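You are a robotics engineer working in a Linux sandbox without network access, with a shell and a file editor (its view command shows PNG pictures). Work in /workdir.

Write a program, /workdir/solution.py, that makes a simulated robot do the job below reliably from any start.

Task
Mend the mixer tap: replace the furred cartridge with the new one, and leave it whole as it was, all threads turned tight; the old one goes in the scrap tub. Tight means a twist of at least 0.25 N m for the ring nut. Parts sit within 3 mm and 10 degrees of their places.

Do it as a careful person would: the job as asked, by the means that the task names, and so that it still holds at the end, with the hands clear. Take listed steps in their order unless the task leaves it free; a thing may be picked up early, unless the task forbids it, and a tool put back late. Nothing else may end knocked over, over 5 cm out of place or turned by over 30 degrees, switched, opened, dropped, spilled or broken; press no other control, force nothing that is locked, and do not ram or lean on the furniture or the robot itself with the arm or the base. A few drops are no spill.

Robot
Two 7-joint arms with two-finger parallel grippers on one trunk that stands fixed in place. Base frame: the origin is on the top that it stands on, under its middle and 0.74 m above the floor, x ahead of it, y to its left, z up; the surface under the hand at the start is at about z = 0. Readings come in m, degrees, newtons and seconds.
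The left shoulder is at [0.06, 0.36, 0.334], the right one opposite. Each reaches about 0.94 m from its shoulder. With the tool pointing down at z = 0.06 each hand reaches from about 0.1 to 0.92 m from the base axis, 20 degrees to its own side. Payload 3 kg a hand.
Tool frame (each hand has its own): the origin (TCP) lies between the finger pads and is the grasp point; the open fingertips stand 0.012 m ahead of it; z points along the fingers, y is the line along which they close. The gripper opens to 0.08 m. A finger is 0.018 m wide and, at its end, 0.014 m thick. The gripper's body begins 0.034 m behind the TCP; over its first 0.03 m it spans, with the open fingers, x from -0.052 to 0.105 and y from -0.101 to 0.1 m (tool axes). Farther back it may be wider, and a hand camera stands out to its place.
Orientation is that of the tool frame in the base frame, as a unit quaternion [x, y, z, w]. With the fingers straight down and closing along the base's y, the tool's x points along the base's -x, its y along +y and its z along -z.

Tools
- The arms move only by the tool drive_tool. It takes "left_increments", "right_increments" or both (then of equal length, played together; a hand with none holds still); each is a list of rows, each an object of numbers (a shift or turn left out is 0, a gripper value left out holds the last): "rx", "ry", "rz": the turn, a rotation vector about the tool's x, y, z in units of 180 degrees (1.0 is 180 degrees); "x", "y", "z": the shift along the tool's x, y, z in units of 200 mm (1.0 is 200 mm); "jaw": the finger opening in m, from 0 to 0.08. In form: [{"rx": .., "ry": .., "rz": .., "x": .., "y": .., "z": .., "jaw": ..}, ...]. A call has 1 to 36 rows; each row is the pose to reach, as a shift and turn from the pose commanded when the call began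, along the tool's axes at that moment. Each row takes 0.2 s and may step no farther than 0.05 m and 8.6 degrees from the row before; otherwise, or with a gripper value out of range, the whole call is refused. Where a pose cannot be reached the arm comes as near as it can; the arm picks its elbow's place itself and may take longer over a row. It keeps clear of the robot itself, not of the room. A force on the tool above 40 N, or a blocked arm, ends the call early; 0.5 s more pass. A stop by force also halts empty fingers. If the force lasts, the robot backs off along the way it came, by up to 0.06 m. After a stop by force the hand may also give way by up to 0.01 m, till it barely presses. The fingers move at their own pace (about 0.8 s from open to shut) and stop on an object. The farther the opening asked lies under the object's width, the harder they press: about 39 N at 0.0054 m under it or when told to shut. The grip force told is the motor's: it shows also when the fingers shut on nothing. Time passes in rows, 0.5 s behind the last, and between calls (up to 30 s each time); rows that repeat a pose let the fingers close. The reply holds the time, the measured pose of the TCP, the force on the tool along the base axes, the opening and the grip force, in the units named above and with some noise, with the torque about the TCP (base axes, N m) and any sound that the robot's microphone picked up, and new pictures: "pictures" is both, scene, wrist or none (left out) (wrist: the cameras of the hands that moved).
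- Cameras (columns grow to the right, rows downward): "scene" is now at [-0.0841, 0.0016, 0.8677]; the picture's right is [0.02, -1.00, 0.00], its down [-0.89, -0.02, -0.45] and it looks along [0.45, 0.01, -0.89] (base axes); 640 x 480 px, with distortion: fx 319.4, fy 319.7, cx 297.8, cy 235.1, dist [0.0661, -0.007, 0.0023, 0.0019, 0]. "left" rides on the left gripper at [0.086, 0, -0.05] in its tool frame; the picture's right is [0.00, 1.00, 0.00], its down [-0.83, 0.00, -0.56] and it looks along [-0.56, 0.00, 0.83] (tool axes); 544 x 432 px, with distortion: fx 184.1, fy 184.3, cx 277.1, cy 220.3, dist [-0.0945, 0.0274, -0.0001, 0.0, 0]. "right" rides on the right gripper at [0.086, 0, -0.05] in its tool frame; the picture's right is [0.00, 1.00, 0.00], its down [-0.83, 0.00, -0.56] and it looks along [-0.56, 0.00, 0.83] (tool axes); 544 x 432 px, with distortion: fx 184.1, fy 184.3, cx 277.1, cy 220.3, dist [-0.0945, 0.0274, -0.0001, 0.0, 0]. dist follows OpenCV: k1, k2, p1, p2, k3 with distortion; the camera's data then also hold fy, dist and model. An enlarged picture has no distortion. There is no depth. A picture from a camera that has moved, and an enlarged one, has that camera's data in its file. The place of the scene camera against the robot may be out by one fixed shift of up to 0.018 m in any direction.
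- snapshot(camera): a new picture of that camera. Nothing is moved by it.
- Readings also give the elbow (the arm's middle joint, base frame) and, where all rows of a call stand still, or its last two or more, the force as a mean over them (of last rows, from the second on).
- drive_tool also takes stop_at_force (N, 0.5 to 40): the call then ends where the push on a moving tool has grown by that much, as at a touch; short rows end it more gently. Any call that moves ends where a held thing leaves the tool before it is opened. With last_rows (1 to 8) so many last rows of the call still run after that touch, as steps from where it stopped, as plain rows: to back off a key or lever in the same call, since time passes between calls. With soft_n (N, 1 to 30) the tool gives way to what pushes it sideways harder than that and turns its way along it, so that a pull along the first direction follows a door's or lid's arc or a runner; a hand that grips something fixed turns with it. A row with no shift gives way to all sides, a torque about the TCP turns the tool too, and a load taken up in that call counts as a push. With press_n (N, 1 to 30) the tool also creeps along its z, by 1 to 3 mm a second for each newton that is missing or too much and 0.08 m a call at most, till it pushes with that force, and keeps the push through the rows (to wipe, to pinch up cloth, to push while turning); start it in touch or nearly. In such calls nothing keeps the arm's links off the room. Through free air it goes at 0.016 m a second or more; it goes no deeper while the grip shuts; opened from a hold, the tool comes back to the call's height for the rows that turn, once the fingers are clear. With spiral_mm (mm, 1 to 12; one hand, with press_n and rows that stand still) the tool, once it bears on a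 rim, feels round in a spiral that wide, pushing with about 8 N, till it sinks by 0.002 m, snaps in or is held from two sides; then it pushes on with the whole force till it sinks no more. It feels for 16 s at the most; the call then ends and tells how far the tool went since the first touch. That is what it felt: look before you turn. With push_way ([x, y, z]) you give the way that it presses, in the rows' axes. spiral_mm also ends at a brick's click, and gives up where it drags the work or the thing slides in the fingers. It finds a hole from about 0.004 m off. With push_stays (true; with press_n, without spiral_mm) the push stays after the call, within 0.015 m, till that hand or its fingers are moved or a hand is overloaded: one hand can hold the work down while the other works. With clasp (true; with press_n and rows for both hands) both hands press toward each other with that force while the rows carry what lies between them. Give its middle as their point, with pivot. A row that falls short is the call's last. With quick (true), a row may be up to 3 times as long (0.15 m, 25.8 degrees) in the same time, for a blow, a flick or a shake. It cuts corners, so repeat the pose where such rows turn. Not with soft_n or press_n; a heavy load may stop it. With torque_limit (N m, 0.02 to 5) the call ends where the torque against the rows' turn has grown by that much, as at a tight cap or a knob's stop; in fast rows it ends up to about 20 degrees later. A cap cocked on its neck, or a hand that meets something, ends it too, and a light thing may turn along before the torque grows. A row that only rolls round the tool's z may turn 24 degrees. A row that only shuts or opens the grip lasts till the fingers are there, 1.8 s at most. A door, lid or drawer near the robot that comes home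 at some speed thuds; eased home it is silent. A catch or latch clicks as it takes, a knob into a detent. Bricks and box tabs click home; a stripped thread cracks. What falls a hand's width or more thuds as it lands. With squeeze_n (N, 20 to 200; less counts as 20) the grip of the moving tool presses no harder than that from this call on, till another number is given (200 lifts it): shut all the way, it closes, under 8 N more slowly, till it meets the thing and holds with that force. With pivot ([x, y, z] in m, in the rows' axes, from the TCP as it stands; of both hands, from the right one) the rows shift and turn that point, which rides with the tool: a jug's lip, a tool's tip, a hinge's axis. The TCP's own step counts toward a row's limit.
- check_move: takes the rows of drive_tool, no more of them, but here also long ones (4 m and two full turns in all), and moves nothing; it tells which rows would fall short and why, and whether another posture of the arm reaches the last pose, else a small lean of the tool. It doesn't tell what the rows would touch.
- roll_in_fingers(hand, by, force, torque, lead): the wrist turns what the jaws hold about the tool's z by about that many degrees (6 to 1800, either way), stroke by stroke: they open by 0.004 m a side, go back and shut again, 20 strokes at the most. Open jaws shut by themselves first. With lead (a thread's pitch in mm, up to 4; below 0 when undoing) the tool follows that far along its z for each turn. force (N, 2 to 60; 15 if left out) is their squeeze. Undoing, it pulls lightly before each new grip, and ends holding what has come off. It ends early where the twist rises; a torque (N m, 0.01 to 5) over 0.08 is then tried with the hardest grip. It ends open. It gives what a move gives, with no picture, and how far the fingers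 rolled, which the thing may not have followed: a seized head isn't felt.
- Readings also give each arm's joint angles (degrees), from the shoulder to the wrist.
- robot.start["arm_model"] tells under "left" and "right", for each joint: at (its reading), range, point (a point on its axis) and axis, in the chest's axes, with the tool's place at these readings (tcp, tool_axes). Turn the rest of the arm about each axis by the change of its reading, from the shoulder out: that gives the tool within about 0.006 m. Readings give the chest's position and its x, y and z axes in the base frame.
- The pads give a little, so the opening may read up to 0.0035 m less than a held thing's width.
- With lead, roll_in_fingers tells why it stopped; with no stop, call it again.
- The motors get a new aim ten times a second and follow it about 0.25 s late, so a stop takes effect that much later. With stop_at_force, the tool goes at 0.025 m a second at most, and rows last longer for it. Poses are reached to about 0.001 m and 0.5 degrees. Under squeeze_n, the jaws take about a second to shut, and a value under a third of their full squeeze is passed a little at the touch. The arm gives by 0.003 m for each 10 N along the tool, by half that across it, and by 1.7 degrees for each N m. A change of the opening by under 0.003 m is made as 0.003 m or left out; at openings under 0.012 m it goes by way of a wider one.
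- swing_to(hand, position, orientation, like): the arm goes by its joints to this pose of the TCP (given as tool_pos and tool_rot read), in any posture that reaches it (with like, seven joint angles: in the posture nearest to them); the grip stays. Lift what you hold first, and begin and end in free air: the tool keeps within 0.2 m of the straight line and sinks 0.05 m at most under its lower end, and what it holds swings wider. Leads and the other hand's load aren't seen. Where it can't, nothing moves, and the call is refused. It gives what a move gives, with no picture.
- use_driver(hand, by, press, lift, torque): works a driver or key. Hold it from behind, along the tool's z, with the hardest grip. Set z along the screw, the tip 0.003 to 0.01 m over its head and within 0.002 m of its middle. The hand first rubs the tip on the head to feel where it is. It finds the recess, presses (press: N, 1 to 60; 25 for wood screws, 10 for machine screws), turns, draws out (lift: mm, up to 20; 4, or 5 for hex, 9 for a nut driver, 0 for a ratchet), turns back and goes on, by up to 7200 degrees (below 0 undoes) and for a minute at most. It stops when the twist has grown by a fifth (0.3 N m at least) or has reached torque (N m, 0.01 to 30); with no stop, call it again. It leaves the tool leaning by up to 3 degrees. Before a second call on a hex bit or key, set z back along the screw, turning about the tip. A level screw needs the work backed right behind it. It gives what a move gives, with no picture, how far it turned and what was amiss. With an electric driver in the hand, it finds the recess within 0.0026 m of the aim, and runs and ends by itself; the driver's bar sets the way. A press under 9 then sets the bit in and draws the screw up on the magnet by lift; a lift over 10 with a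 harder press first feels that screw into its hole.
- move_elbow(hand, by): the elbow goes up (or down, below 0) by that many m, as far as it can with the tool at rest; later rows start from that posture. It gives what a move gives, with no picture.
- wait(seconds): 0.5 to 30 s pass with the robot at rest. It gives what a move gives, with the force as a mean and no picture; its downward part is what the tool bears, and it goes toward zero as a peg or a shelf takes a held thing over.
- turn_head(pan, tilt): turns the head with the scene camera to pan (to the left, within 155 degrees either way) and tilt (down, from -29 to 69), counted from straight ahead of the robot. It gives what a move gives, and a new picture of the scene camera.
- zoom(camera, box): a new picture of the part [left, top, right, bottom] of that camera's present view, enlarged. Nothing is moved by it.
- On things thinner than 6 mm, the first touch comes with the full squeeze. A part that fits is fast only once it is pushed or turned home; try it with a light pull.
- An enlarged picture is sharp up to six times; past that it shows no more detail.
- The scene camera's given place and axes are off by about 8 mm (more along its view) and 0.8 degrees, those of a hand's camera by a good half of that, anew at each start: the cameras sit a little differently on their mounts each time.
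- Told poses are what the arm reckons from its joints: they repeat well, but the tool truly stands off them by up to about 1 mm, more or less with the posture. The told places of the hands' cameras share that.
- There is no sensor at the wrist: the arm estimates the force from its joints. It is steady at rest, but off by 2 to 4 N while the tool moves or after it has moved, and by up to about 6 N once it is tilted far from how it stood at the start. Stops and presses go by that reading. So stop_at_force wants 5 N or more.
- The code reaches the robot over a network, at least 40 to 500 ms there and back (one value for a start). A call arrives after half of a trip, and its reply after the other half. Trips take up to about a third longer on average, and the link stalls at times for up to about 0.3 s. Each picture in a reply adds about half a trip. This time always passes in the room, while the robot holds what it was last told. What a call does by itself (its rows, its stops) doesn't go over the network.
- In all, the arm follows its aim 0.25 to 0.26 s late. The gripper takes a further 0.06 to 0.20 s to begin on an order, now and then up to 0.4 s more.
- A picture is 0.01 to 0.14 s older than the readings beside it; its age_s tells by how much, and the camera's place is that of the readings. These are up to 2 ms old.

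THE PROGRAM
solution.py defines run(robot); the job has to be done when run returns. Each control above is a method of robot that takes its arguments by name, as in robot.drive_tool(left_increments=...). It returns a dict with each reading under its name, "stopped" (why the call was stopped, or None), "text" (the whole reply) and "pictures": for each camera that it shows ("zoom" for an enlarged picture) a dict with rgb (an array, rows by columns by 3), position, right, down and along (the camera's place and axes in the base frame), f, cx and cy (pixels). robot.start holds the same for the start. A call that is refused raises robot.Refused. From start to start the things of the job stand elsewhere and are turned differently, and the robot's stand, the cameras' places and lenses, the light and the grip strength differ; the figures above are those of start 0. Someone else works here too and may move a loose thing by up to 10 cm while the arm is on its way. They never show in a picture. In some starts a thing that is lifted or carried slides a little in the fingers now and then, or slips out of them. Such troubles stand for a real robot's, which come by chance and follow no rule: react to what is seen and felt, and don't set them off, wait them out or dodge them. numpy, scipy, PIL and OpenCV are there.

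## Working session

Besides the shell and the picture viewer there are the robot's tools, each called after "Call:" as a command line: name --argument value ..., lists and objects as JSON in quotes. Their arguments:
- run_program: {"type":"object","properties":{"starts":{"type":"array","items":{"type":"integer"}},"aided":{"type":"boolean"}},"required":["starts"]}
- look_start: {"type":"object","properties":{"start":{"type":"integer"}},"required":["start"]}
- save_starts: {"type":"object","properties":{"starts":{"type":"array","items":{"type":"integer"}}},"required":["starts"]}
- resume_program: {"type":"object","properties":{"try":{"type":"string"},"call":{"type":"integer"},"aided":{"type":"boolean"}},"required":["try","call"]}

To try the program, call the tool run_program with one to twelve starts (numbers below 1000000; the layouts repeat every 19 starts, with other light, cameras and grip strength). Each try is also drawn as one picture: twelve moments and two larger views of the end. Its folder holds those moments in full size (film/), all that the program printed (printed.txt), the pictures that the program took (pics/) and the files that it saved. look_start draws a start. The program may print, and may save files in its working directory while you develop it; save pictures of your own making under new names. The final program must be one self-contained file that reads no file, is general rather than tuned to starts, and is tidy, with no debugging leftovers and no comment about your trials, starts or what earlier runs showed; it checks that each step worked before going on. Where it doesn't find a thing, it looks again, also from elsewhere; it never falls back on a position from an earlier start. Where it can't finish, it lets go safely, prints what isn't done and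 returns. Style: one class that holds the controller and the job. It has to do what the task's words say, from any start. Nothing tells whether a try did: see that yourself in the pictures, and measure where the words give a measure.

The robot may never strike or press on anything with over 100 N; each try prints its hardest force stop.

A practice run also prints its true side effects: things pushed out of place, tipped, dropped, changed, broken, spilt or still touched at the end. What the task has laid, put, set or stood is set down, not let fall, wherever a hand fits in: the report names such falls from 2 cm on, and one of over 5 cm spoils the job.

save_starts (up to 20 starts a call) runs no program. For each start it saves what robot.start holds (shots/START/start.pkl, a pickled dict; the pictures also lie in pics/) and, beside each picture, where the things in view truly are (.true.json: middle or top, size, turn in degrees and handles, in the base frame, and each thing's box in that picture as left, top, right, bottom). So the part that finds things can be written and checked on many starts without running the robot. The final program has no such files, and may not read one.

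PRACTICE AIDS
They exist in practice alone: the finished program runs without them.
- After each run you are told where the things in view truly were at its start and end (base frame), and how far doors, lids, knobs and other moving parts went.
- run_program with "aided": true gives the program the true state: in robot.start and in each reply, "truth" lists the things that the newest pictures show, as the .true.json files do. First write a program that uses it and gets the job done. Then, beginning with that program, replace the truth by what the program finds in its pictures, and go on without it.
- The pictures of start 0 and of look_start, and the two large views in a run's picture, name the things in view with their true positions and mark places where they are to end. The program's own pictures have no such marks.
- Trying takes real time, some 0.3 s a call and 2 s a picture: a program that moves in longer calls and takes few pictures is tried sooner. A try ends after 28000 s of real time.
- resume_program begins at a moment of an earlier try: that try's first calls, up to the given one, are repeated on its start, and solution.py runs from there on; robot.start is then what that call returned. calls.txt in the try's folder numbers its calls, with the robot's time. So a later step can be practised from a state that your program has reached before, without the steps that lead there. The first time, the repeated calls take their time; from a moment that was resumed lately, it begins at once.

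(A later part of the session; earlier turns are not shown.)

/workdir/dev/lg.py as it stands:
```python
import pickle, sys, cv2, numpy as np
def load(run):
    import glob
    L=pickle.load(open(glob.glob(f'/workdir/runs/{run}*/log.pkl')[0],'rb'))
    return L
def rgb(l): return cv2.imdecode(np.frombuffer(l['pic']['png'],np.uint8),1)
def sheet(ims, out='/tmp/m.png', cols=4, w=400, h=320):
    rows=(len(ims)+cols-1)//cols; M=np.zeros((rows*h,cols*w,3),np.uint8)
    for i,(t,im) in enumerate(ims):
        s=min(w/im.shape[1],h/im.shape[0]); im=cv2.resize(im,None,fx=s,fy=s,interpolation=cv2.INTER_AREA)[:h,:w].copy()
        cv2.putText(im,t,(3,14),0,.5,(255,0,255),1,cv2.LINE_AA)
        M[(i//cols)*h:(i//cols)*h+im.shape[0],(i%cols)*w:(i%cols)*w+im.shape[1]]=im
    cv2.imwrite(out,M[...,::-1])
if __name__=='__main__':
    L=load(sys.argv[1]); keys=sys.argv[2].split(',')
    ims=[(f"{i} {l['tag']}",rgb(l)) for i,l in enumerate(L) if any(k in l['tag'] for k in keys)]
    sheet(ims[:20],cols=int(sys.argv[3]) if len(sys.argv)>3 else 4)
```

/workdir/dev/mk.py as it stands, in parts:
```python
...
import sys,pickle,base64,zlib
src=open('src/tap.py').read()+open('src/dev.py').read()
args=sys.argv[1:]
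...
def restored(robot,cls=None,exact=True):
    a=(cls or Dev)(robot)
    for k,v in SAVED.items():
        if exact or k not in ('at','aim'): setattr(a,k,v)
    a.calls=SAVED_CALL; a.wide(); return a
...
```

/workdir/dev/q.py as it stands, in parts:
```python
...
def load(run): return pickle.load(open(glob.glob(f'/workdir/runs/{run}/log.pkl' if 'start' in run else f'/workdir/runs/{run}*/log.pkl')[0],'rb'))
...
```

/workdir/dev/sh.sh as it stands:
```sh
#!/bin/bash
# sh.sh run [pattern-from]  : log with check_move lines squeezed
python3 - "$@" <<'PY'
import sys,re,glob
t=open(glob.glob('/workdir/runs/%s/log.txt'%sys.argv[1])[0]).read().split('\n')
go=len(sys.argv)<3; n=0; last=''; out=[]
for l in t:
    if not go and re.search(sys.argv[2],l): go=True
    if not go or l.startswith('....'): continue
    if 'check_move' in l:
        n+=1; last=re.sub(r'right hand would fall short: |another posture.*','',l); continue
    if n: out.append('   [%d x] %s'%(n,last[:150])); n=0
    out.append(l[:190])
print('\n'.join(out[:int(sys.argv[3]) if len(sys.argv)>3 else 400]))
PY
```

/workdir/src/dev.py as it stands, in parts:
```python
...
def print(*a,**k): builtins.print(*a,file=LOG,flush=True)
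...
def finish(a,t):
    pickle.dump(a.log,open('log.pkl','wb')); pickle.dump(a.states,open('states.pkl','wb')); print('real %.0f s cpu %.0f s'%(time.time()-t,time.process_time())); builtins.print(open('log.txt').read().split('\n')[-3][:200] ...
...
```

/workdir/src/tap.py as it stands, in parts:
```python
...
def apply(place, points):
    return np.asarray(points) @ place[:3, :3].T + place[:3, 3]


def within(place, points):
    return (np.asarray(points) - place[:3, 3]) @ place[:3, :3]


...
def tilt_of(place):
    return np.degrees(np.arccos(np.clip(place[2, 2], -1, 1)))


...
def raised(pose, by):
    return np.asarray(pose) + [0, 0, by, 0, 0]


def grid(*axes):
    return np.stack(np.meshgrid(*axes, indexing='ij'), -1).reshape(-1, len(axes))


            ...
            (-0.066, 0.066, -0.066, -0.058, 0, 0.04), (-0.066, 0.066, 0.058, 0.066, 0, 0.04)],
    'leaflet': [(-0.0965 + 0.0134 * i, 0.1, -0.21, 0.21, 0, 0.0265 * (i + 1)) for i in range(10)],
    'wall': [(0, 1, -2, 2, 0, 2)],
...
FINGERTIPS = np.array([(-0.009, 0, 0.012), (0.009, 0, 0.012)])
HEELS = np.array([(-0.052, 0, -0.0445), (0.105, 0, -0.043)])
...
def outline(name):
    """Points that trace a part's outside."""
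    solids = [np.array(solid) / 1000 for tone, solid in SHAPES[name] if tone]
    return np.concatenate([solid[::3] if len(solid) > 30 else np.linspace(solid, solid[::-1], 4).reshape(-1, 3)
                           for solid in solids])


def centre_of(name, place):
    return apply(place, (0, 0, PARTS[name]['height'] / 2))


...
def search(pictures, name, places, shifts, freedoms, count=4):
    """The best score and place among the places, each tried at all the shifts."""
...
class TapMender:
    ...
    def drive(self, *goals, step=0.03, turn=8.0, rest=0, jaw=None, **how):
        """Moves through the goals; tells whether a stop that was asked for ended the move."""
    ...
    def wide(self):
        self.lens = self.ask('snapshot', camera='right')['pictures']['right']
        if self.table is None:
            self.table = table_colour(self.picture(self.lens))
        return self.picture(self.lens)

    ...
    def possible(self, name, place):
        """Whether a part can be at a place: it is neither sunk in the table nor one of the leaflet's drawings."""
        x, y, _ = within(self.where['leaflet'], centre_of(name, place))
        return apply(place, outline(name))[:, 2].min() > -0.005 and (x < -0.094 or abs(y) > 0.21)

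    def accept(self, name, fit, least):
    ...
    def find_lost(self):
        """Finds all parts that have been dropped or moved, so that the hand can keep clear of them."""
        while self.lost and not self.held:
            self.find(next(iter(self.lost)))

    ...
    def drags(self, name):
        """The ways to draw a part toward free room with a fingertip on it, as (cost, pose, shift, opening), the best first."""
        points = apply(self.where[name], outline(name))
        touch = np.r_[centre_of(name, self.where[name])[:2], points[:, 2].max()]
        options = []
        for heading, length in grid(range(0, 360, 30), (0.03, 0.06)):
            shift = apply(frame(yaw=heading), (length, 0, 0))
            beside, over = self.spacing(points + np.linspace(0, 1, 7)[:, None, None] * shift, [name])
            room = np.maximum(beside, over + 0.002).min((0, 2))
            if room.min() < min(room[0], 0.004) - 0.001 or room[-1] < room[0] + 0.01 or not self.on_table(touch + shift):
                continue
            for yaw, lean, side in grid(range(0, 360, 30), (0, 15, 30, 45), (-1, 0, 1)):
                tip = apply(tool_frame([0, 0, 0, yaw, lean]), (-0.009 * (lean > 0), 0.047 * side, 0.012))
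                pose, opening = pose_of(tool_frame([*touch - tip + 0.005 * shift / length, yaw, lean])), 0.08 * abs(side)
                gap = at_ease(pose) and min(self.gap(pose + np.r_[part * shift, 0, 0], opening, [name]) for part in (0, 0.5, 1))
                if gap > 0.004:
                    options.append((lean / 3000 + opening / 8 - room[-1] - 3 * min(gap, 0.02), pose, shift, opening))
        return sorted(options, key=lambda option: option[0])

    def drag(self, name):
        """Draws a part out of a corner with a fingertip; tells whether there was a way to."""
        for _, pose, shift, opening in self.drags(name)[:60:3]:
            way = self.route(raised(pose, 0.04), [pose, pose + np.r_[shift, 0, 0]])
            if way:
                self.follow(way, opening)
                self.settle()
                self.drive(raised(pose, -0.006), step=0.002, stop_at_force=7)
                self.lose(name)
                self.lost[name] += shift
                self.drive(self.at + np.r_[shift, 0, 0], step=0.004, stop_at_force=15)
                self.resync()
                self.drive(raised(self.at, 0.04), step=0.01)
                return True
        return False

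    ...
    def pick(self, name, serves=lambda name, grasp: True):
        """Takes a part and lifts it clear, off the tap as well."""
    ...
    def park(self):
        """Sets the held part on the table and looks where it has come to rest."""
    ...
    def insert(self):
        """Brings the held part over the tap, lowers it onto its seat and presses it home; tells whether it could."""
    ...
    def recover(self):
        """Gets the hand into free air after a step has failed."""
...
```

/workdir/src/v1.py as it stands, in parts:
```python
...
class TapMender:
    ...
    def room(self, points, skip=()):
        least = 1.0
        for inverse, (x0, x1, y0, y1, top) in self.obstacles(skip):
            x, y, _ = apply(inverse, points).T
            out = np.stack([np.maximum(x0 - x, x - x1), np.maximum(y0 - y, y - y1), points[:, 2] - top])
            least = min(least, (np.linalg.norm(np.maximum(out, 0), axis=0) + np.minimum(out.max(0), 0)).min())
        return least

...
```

View /tmp/m.png

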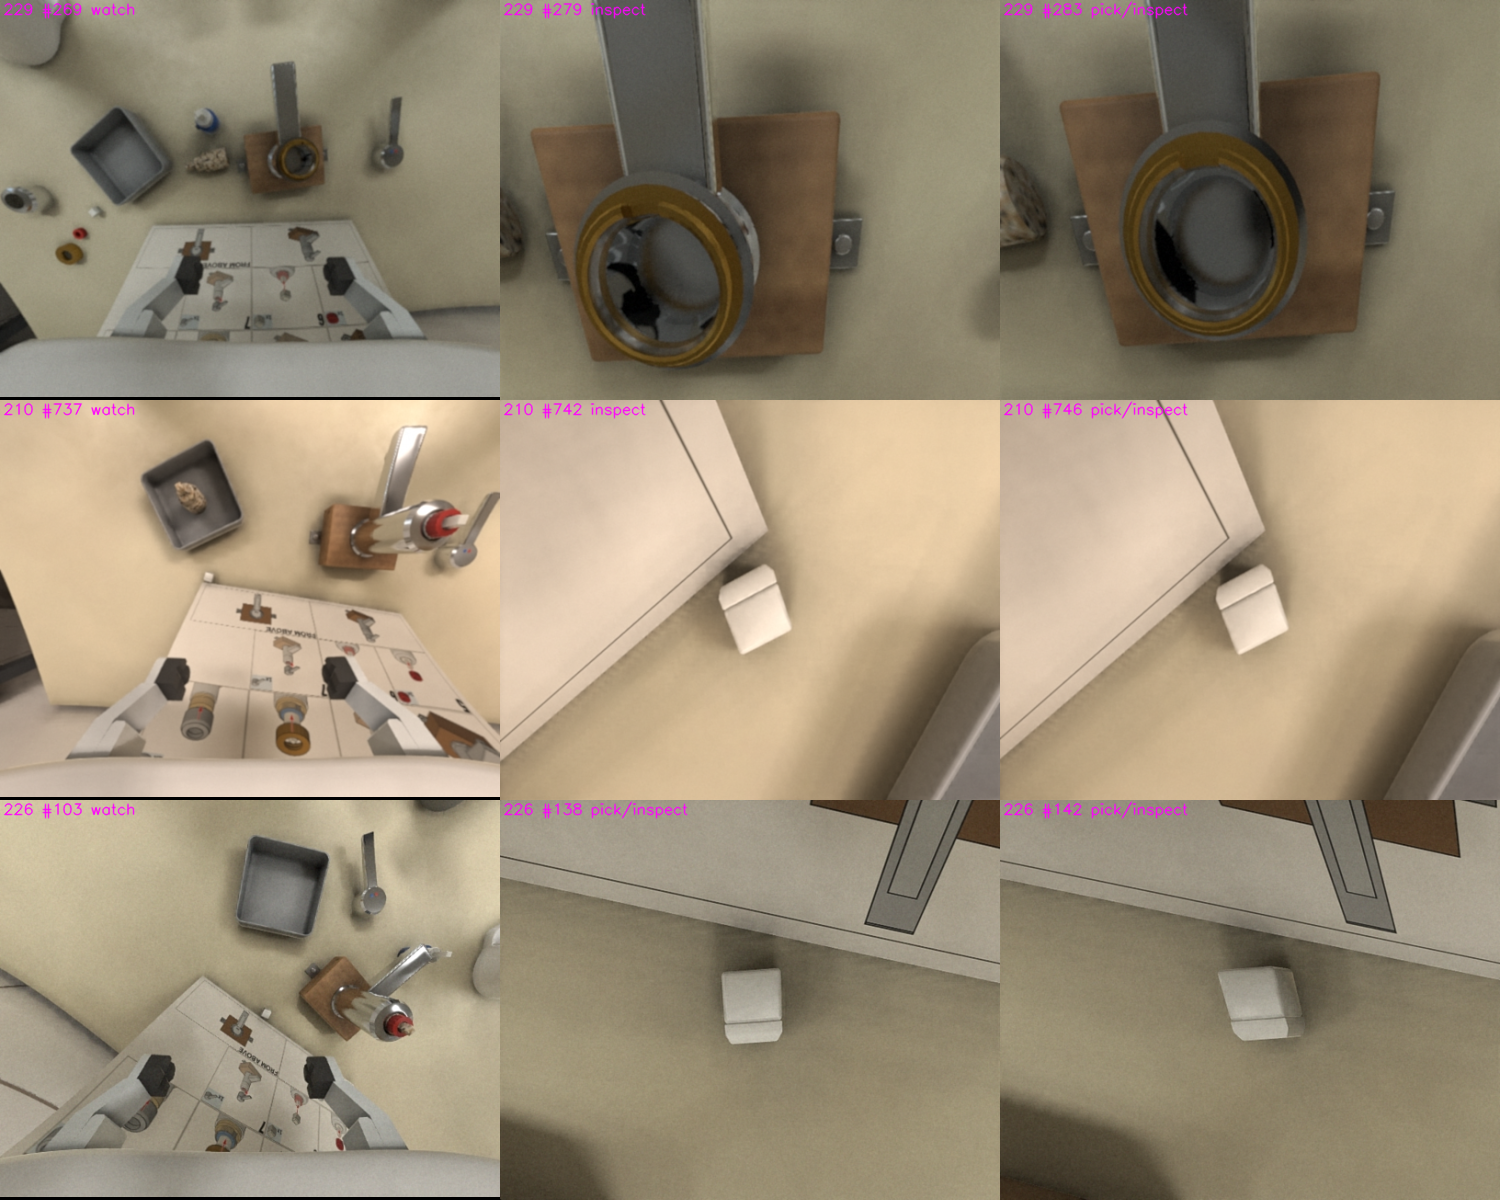

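```bash
cd /workdir; cat > dev/flip.py <<'E'
import glob,re,sys,collections
R=collections.defaultdict(list)
for f in sorted(glob.glob('/workdir/runs/0[34]*/log.txt')):
    if f.split('/')[-2]<sys.argv[1]: continue
    hold=None; pend=None
    for l in open(f,errors='ignore'):
        m=re.search(r'hold (\w+(?: cartridge)?) q.*pitch ([\d.]+)(?:.*tilt (\d+))?',l)
        if m: hold=(m[1],float(m[2]),m[3])
        m=re.search(r'descend True over (\S+) side \[.*?\] \[(.*?)\]',l)
        if m and hold:
            p=[float(x) for x in m[2].split()]
            pend=(hold,p[4],m[1]) if hold[1]>8 else None
        m=re.search(r'(inspect|look) (\w+(?: cartridge)?) .*q [\d.]+ at .* tilt ([\d.]+)',l.split('|')[0])
        if m and pend and m[2]==pend[0][0]:
            R[m[2]].append('%s %.0f-%.0f true %s -> %.0f'%(f.split('/')[-2].replace('_start',':'),pend[0][1],pend[1],pend[0][2],float(m[3]))); pend=None
for k,v in R.items():
    print(k); c=collections.Counter(v)
    for x,n in c.items(): print('   ',x,'x%d'%n if n>1 else '')
E
python dev/flip.py 039; dev/sh.sh 042_start222 "^1718" 900 | grep -a "inspect\|grasp nut\|descend\|Trying\|hold\|SLID\|STEP" | cut -c1-150 | tail -n +20 | head -40
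```

```text
ring
    039:201 147-51 true 81 -> 90 
    039:201 87-51 true 141 -> 180 
    039:201 146-48 true 102 -> 90 
    039:201 89-50 true 40 -> 0 
    040:219 90-0 true 90 -> 90 
    040:219 90-51 true 39 -> 0 
    042:225 148-51 true 99 -> 90 
    042:225 90-51 true 39 -> 0 
    042:226 180--0 true 180 -> 180 
    042:226 146-51 true 99 -> 90 
    042:226 90-51 true 39 -> 0 
    042:228 147-51 true 99 -> 90 x2
    042:228 90-51 true 39 -> 0 
    042:228 90-48 true 42 -> 0 
adapter
    040:210 90-1 true 90 -> 90 
    040:210 65-51 true 24 -> 0 
    040:210 90-1 true 89 -> 90 
    040:216 67-51 true 9 -> 0 
    041:210 117-30 true 90 -> 90 
    041:210 62-54 true 21 -> 0 
    041:211 179--0 true 180 -> 180 x7
    041:211 180--0 true 180 -> 180 x4
    041:211 180-0 true 180 -> 180 x2
    041:211 179-0 true 180 -> 180 
    041:221 89-3 true 87 -> 90 
    041:221 73--9 true 84 -> 90 
    041:221 56-56 true 19 -> 90 
    041:221 74-51 true 24 -> 0 
    042:210 91--3 true 93 -> 90 
    042:210 74--9 true 84 -> 90 
    042:210 74-51 true 24 -> 0 
    042:211 152-49 true 102 -> 90 
    042:211 72-51 true 24 -> 0 
    042:224 90-0 true 90 -> 90 
    042:224 31--9 true 36 -> 0 
    042:225 30-30 true 0 -> 0 
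    042:226 49-49 true 11 -> 0 
new cartridge
    040:212 43--31 true 13 -> 0 
    040:213 30-30 true 0 -> 0 
    040:216 75-69 true 6 -> 0 
    040:218 16-15 true 0 -> 0 
    041:213 30-30 true 0 -> 0 
    041:218 16-15 true 0 -> 0 
    041:218 72-70 true 4 -> 0 
    042:213 30-30 true 0 -> 0 
    042:225 16-15 true 0 -> 0 
    042:225 105--15 true 90 -> 90 
    042:225 75-72 true 3 -> 0 
    042:226 30-30 true 0 -> 0 
nut
    040:215 54-45 true 180 -> 4 
    040:217 146-57 true 93 -> 173 
    040:217 166-60 true 106 -> 180 
    040:217 146-57 true 93 -> 180 x3
    040:217 149-57 true 93 -> 180 
    040:217 146-57 true 93 -> 175 
    040:217 165-61 true 104 -> 180 
    040:217 150-57 true 93 -> 180 x3
    040:217 150-57 true 93 -> 39 
    040:217 150-58 true 93 -> 177 
    040:217 147-57 true 93 -> 180 
    040:217 147-57 true 93 -> 47 
    041:213 180--0 true 180 -> 180 
    041:213 149-57 true 93 -> 0 
    041:213 44-44 true 151 -> 0 
    041:215 150-30 true 180 -> 180 
    041:215 150-57 true 93 -> 180 x3
    041:215 147-58 true 92 -> 180 
    041:215 146-60 true 90 -> 90 
    041:215 89-54 true 36 -> 0 
    041:220 150-57 true 93 -> 180 
    041:220 150-57 true 93 -> 90 
    041:220 90-54 true 36 -> 0 
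    042:222 150-63 true 87 -> 180 x13
    042:222 150-63 true 87 -> 90 x2
    042:222 90-54 true 36 -> 0 x2
    042:222 180-0 true 180 -> 180 
    042:222 151-64 true 88 -> 180 
    042:222 149-63 true 87 -> 180 x2
    042:222 149-62 true 87 -> 180 
    042:224 15-15 true 0 -> 0 
    042:227 15-15 true 0 -> 0 
    042:230 149-63 true 87 -> 180 
    042:230 150-63 true 87 -> 180 
    042:230 148-63 true 87 -> 90 
    042:230 89-54 true 36 -> 0 
handle
    040:219 142-55 true 95 -> 178 
    040:219 146-57 true 93 -> 90 
    040:219 60-51 true 9 -> 0 
    040:220 180-0 true 178 -> 180 
    040:220 165-62 true 103 -> 90 
    040:220 59-51 true 9 -> 0 
    042:225 142-59 true 90 -> 90 
    042:225 60-51 true 9 -> 22 
    042:225 22--21 true 1 -> 0 
    042:227 15-15 true 1 -> 0 
    042:227 15-15 true 0 -> 0 
old cartridge
    041:210 15-15 true 0 -> 0 
    042:210 16-15 true 0 -> 0 
    042:211 16-15 true 1 -> 0 
    042:211 16-15 true 0 -> 0 
    042:224 16-15 true 1 -> 0 
    042:230 16-15 true 0 -> 0 x2
dome
    041:221 150-60 true 90 -> 90 
    041:221 90-60 true 30 -> 0 
    042:213 165-69 true 96 -> 90 
    042:213 90-60 true 30 -> 0 
    042:230 15-15 true 0 -> 0 
1890.2 #1366   descend True over 1.9 side [ 0.2 -0.2] [ 0.415  -0.485   0.0295  0.     62.7065]
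1901.2 #1376   inspect nut [ 0.406  -0.4852  0.    ] [0.92 0.84] q 0.84 at [ 0.4124 -0.4844  0.0243] yaw -179.9 tilt 90.0 | err [ 0.1  1.6 -0.7] yaw 2
1906.3 #1381   inspect nut [ 0.4051 -0.4844  0.    ] [] q 0.92 at [ 0.4123 -0.4844  0.0243] yaw -179.9 tilt 90.0 | err [ 0.   1.6 -0.7] yaw 2 tilt 90
1906.3 #1382   grasp nut [   0.0726 -180.        0.        0.    ] [ 0.4053 -0.4844  0.0886  0.0542 -0.    ]
1917.0 #1389   hold nut q 0.79 seen-grasp [ 0.3 -0.1 -0.5] pitch 89.7  err [ 0.   1.4 -0.2] yaw 4 tilt 90
1925.4 #1397   hold nut q 0.74 seen-grasp [ 0.3 -0.1 -0.5] pitch 89.7  err [ 0.1  1.3 -0.4] yaw 90 tilt 36
1931.0 #1399   descend True over -0.1 side [ 1.2 -0.7] [  0.445   -0.47     0.02   -60.      53.6565]
1941.8 #1409   inspect nut [ 0.446  -0.4703  0.    ] [0.97 0.9 ] q 0.90 at [ 0.4495 -0.4836  0.    ] yaw -0.0 tilt 0.0 | err [0.5 1.4 0.3] yaw -49 til
1947.0 #1414   inspect nut [ 0.4495 -0.4836  0.    ] [] q 0.96 at [ 0.4495 -0.4838  0.    ] yaw -0.0 tilt 0.0 | err [0.5 1.2 0.3] yaw -49 tilt 0
1947.0 #1415   grasp nut [0.0726 0.     0.     0.    ] [ 0.4495 -0.4838  0.055   0.     -0.    ]
1961.0 #1425   hold nut q 0.80 seen-grasp [ 0.3 -0.1 -0.6] pitch 0.1  err [0.5 1.2 0.1] yaw -49 tilt 0
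1971.9 #1432   hold nut q 0.74 seen-grasp [ 0.4 -0.1 -0.6] pitch 0.2  err [-1.1 -0.  -0.7] yaw -49 tilt 0
1982.8 #1437   descend True over 4.6 side [-0.1 -0. ] [ 0.3539  0.1002  0.1419 -0.3066 -0.0001]
2137.8 #1506 STEP put_on dome
2143.8 #1510   inspect dome [ 0.4902 -0.2745  0.    ] [] q 0.69 at [ 0.49   -0.2748  0.    ] yaw 29.3 tilt 0.0 | err [-1.   0.2 -0. ] yaw -1 tilt 0
2156.8 #1520   hold dome q 0.72 seen-grasp [-0.2 -0.1  0.5] pitch 0.1  err [-0.9  1.4  0.6] yaw -1 tilt 0
2166.2 #1527   hold dome q 0.74 seen-grasp [-0.2 -0.1  1.1] pitch 0.1  err [-1.7 -0.2  1.3] yaw -6 tilt 0
2166.2 #1527   SLID 0.8 [ 0.  -0.   0.7] [-0.  0. -0.]
2169.1 #1531   hold dome q 0.75 seen-grasp [-0.2 -0.1  0.4] pitch 0.0  err [-1.7 -0.2  0. ] yaw -6 tilt 0
2181.2 #1536   descend True over 2.0 side [ 0.1 -0.1] [ 0.3541  0.1002  0.1438  0.1501 -0.1475]
2195.8 #1547 STEP put_on ring
2201.0 #1551   inspect ring [ 0.3702 -0.2905  0.    ] [] q 0.94 at [ 0.3697 -0.2908  0.    ] yaw -0.4 tilt 0.0 | err [-1.3  0.2  0. ] yaw -0 tilt 0
2218.8 #1565   hold ring q 0.83 seen-grasp [ 0.  -0.  -0.4] pitch 0.2  err [-1.3  0.7  0.2] yaw -0 tilt 0
2228.5 #1572   hold ring q 0.81 seen-grasp [ 0.2 -0.1 -0.5] pitch 0.2  err [-1.2  0.1  0.2] yaw -1 tilt 0
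2237.1 #1577   descend True over 0.0 side [0.2 0.1] [0.354  0.1002 0.1661 0.1144 0.1146]
2248.0 #1587 STEP put_on adapter
2252.8 #1591   inspect adapter [ 0.4145 -0.2303  0.    ] [] q 0.71 at [ 0.4145 -0.2303  0.    ] yaw -0.7 tilt 0.0 | err [-1.5  0.7  0. ] yaw 0 tilt 0
2270.2 #1605   hold adapter q 0.69 seen-grasp [ 0.7 -0.1 -0.4] pitch 1.3  err [-0.6  1.   0.2] yaw -0 tilt 0
2279.3 #1612   hold adapter q 0.75 seen-grasp [-1.4 -0.1  0.5] pitch 0.3  err [-1.5  0.   0.3] yaw 0 tilt 0
2286.4 #1617   descend True over 6.2 side [-0.1  0.4] [ 0.354   0.1002  0.179   0.2188 -0.1146]
2302.1 #1628 STEP put_on handle
2306.6 #1632   inspect handle [ 0.3404 -0.1698  0.    ] [] q 0.81 at [ 0.3406 -0.1702  0.    ] yaw 29.9 tilt 0.0 | err [-0.1  0.6 -0. ] yaw -0 tilt 0
2322.5 #1644   hold handle q 0.66 seen-grasp [ 0.4 -0.1 -0. ] pitch 0.8  err [0.  0.4 0.4] yaw 0 tilt 0
2331.3 #1651   hold handle q 0.69 seen-grasp [ 0.5 -0.1 -0. ] pitch 0.7  err [0.1 0.3 0.3] yaw 0 tilt 0
2339.3 #1655   descend True over 1.5 side [-0.3  0.2] [ 0.3542  0.1002  0.1761  0.2947 -0.2209]
2353.5 #1666 STEP scrap old cartridge
2353.5 #1666 STEP withdraw
```

```bash
cd /workdir; python - <<'E'
s=open('src/tap.py').read()
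def rep(a,b,n=1):
    global s
    assert s.count(a)==n,(s.count(a),a)
    s=s.replace(a,b)
rep('''        """Whether a part can be at a place: it is neither sunk in the table nor one of the leaflet's drawings."""
        x, y, _ = within(self.where['leaflet'], centre_of(name, place))
        return apply(place, outline(name))[:, 2].min() > -0.005 and (x < -0.094 or abs(y) > 0.21)
''','''        """Whether a part can be at a place: it is not sunk in the table or the tap's body, nor a drawing on the leaflet."""
        centre = centre_of(name, place)
        x, y, z = within(self.where['tap'], np.r_[apply(place, outline(name)), [centre]]).T
        back, across, _ = within(self.where['leaflet'], centre)
        return z.min() > -0.005 and (np.hypot(x, y)[z < 0.09] > 0.019).all() and (back < -0.094 or abs(across) > 0.21)
''')
rep("[(-0.0965 + 0.0134 * i, 0.1, -0.21, 0.21, 0, 0.0265 * (i + 1)) for i in range(10)]",
    "[(-0.0965 + 0.134 * (i / 12) ** 1.5, 0.1, -0.21, 0.21, 0, 0.265 * ((i + 1) / 12) ** 1.5) for i in range(12)]")
rep("""            for yaw, lean, side in grid(range(0, 360, 30), (0, 15, 30, 45), (-1, 0, 1)):
""","""            for yaw, lean, side, ahead in grid(range(0, 360, 30), (0, 15, 30, 45), (-1, 0, 1), (-0.002, 0.004)):
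""")
rep("touch - tip + 0.005 * shift / length","touch - tip + ahead * shift / length")
rep("(lean / 3000 + opening / 8 - room[-1]","(lean / 3000 + opening / 8 + 3 * ahead - room[-1]")
rep("if gap > 0.004:","if gap > 0.002:")
rep("""                self.drive(self.at + np.r_[shift, 0, 0], step=0.004, stop_at_force=15)
""","""                self.drive(raised(self.at, -0.002), rest=1)
                self.drive(self.at + np.r_[shift, 0, 0], step=0.004, stop_at_force=15)
""")
open('src/tap.py','w').write(s)
E
python dev/mk.py 042_start222 | grep nut
python - <<'E'
import sys; sys.path.insert(0,'/workdir/dev')
from q import *
L=load('042_start222'); l=[l for l in L if l['call']==552][0]
print(l['where'].keys(), l['lost'], l['on_tap'])
open('/workdir/src/x6.py','w').write('''
CAP=99999
WHERE={k:np.array(v) for k,v in %r.items()}
AIM=[90]
def landing(name, grasp):
    leans = np.arange(-33, 72, 1) + np.degrees(np.arctan2(grasp[0, 2], -grasp[2, 2])) %% 1
    ups = np.c_[np.sin(np.radians(leans)), 0 * leans, -np.cos(np.radians(leans))]
    heights = -(ups @ np.r_[apply(grasp, outline(name)), FINGERTIPS].T).min(1)
    tilts = np.degrees(np.arccos(np.clip(ups @ grasp[:3, 2], -1, 1)))
    costs = abs(leans) / 2 + 60*abs(tilts-AIM[0]) + 1e4 * (heights + (ups @ HEELS.T).min(1) < 0.002)
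    best = costs.argmin()
    return leans[best], heights[best], 1, costs[best]
class X(Dev):
    hard=0
    def release(self):
        if self.hard:
            self.drive(raised(self.at,-0.008),step=.001,stop_at_force=self.hard)
        self.wide(); super().release()
def run(robot):
    a=restored(robot,X,False); t=time.time(); a.where=dict(WHERE); a.lost={'nut':np.array([.4295,-.44,0])}; a.held=None; a.calls=547
    a.find_lost()
    try:
        for aim,hard in %s:
            for _ in range(4):
                AIM[0]=aim if tilt_of(a.where['nut'])>170 else 135; a.hard=hard*(AIM[0]==aim)
                try:
                    a.pick('nut'); a.park()
                except RuntimeError as e:
                    print('ERR',e); a.recover()
                    if a.held: a.park()
                    a.find_lost(); continue
                a.find_lost()
                if AIM[0]==aim:
                    print('RESULT',aim,hard,'true',a.true_tilt,'->',round(tilt_of(a.where['nut']))); break
    except Exception: print(traceback.format_exc())
    finally: finish(a,t)
_d=X.descend
def _desc(self,*a):
    r=_d(self,*a); self.wide(); self.true_tilt=self.truth['nut']['tilt']; return r
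X.descend=_desc
'''%({k:v.tolist() for k,v in l['where'].items()}, [(90,0),(91,0),(89,0),(90,20),(87,20),(90,0),(91,0),(89,0),(90,20),(87,20),(90,0),(92,20)]))
E
```

```text
7 148 ('take_off', 'nut')
10 468 ('put_on', 'nut')
dict_keys(['leaflet', 'tub', 'tap', 'wall', 'handle', 'adapter', 'ring', 'dome', 'old cartridge', 'new cartridge']) {'nut': array([ 0.4295, -0.4399,  0.0073])} ['new cartridge']
```

```bash
cd /workdir; ls; ls runs | tail -20; wc -l src/*.py; cat src/x6.py
```

```text
dev
pics
runs
shots
solution.py
src
start0
041_start210
041_start211
041_start213
041_start215
041_start217
041_start218
041_start220
041_start221
042_start210
042_start211
042_start213
042_start222
042_start223
042_start224
042_start225
042_start226
042_start227
042_start228
042_start229
042_start230
   250 src/aid1.py
   245 src/aidlib.py
    47 src/data.py
   118 src/dev.py
    26 src/drop.py
    62 src/see1.py
   187 src/see2.py
  1593 src/tap.py
  1382 src/tap_v1.py
  1390 src/tap_v2.py
   244 src/v1.py
    33 src/x1.py
    27 src/x2.py
    17 src/x3.py
    16 src/x4.py
    12 src/x5.py
    40 src/x6.py
  5689 total

CAP=99999
WHERE={k:np.array(v) for k,v in {'leaflet': [[0.9848077530122081, -0.1736481776669303, 0.0, 0.5889383371467292], [0.1736481776669303, 0.9848077530122081, 0.0, 0.07921338516785681], [0.0, 0.0, 1.0, 0.0], [0.0, 0.0, 0.0, 1.0]], 'tub': [[0.7771459614569707, -0.6293203910498376, 0.0, 0.1989383371467292], [0.6293203910498376, 0.7771459614569707, 0.0, -0.08878661483214319], [0.0, 0.0, 1.0, 0.0], [0.0, 0.0, 0.0, 1.0]], 'tap': [[0.9999729827852286, 0.007350761838956873, 0.0, 0.3539383371467292], [-0.007350761838956873, 0.9999729827852286, -0.0, 0.1002133851678568], [-0.0, 0.0, 1.0, 0.0], [0.0, 0.0, 0.0, 1.0]], 'wall': [[1.0, 0.0, 0.0, 0.7749999999999999], [0.0, 1.0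, 0.0, 0.0], [0.0, 0.0, 1.0, 0.0], [0.0, 0.0, 0.0, 1.0]], 'handle': [[0.871054051858364, -0.4911871728181892, 0.0, 0.340418643237669], [0.4911871728181891, 0.8710540518583643, 0.0, -0.16984244273675836], [0.0, 0.0, 0.9999999999999997, 3.469446951953614e-18], [0.0, 0.0, 0.0, 1.0]], 'adapter': [[0.9999995255537167, -0.0009741110517110015, 0.0, 0.41454175164712675], [0.000974111051711009, 0.9999995255537166, 0.0, -0.2303484002087351], [0.0, 0.0, 0.9999999999999999, 1.734723475976807e-18], [0.0, 0.0, 0.0, 1.0]], 'ring': [[0.9999730133264877, 0.007346605933636372, 0.0, 0.3702192241035811], [-0.007346605933636372, 0.9999730133264877, 0.0, -0.290514954581757], [0.0, 0.0, 1.0, 0.0], [0.0, 0.0, 0.0, 1.0]], 'dome': [[0.8717632383661181, -0.48992739894133136, 0.0, 0.49022586646572214], [0.48992739894133136, 0.8717632383661181, 0.0, -0.2745362213639137], [0.0, 0.0, 0.9999999999999999, 0.0], [0.0, 0.0, 0.0, 1.0]], 'old cartridge': [[0.4492250424121684, -0.893404662740475, 0.0049969854276071726, 0.20396945185144097], [0.8934141455006951, 0.449233492934527, 0.0006583654811908093, -0.07708689509715738], [-0.0028330000084701456, 0.004168623204674439, 0.9999872982650974, 0.004500241533178516], [0.0, 0.0, 0.0, 1.0]], 'new cartridge': [[0.999810474782311, 0.0194682951377313, 0.0, 0.35372573083165004], [-0.019468295137731295, 0.999810474782311, 0.0, 0.1007234944675867], [0.0, 0.0, 0.9999999999999999, 0.09540250789713516], [0.0, 0.0, 0.0, 1.0]]}.items()}
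AIM=[90]
def landing(name, grasp):
    leans = np.arange(-33, 72, 1) + np.degrees(np.arctan2(grasp[0, 2], -grasp[2, 2])) % 1
    ups = np.c_[np.sin(np.radians(leans)), 0 * leans, -np.cos(np.radians(leans))]
    heights = -(ups @ np.r_[apply(grasp, outline(name)), FINGERTIPS].T).min(1)
    tilts = np.degrees(np.arccos(np.clip(ups @ grasp[:3, 2], -1, 1)))
    costs = abs(leans) / 2 + 60*abs(tilts-AIM[0]) + 1e4 * (heights + (ups @ HEELS.T).min(1) < 0.002)
    best = costs.argmin()
    return leans[best], heights[best], 1, costs[best]
class X(Dev):
    hard=0
    def release(self):
        if self.hard:
            self.drive(raised(self.at,-0.008),step=.001,stop_at_force=self.hard)
        self.wide(); super().release()
def run(robot):
    a=restored(robot,X,False); t=time.time(); a.where=dict(WHERE); a.lost={'nut':np.array([.4295,-.44,0])}; a.held=None; a.calls=547
    a.find_lost()
    try:
        for aim,hard in [(90, 0), (91, 0), (89, 0), (90, 20), (87, 20), (90, 0), (91, 0), (89, 0), (90, 20), (87, 20), (90, 0), (92, 20)]:
            for _ in range(4):
                AIM[0]=aim if tilt_of(a.where['nut'])>170 else 135; a.hard=hard*(AIM[0]==aim)
                try:
                    a.pick('nut'); a.park()
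                except RuntimeError as e:
                    print('ERR',e); a.recover()
                    if a.held: a.park()
                    a.find_lost(); continue
                a.find_lost()
                if AIM[0]==aim:
                    print('RESULT',aim,hard,'true',a.true_tilt,'->',round(tilt_of(a.where['nut']))); break
    except Exception: print(traceback.format_exc())
    finally: finish(a,t)
_d=X.descend
def _desc(self,*a):
    r=_d(self,*a); self.wide(); self.true_tilt=self.truth['nut']['tilt']; return r
X.descend=_desc
```

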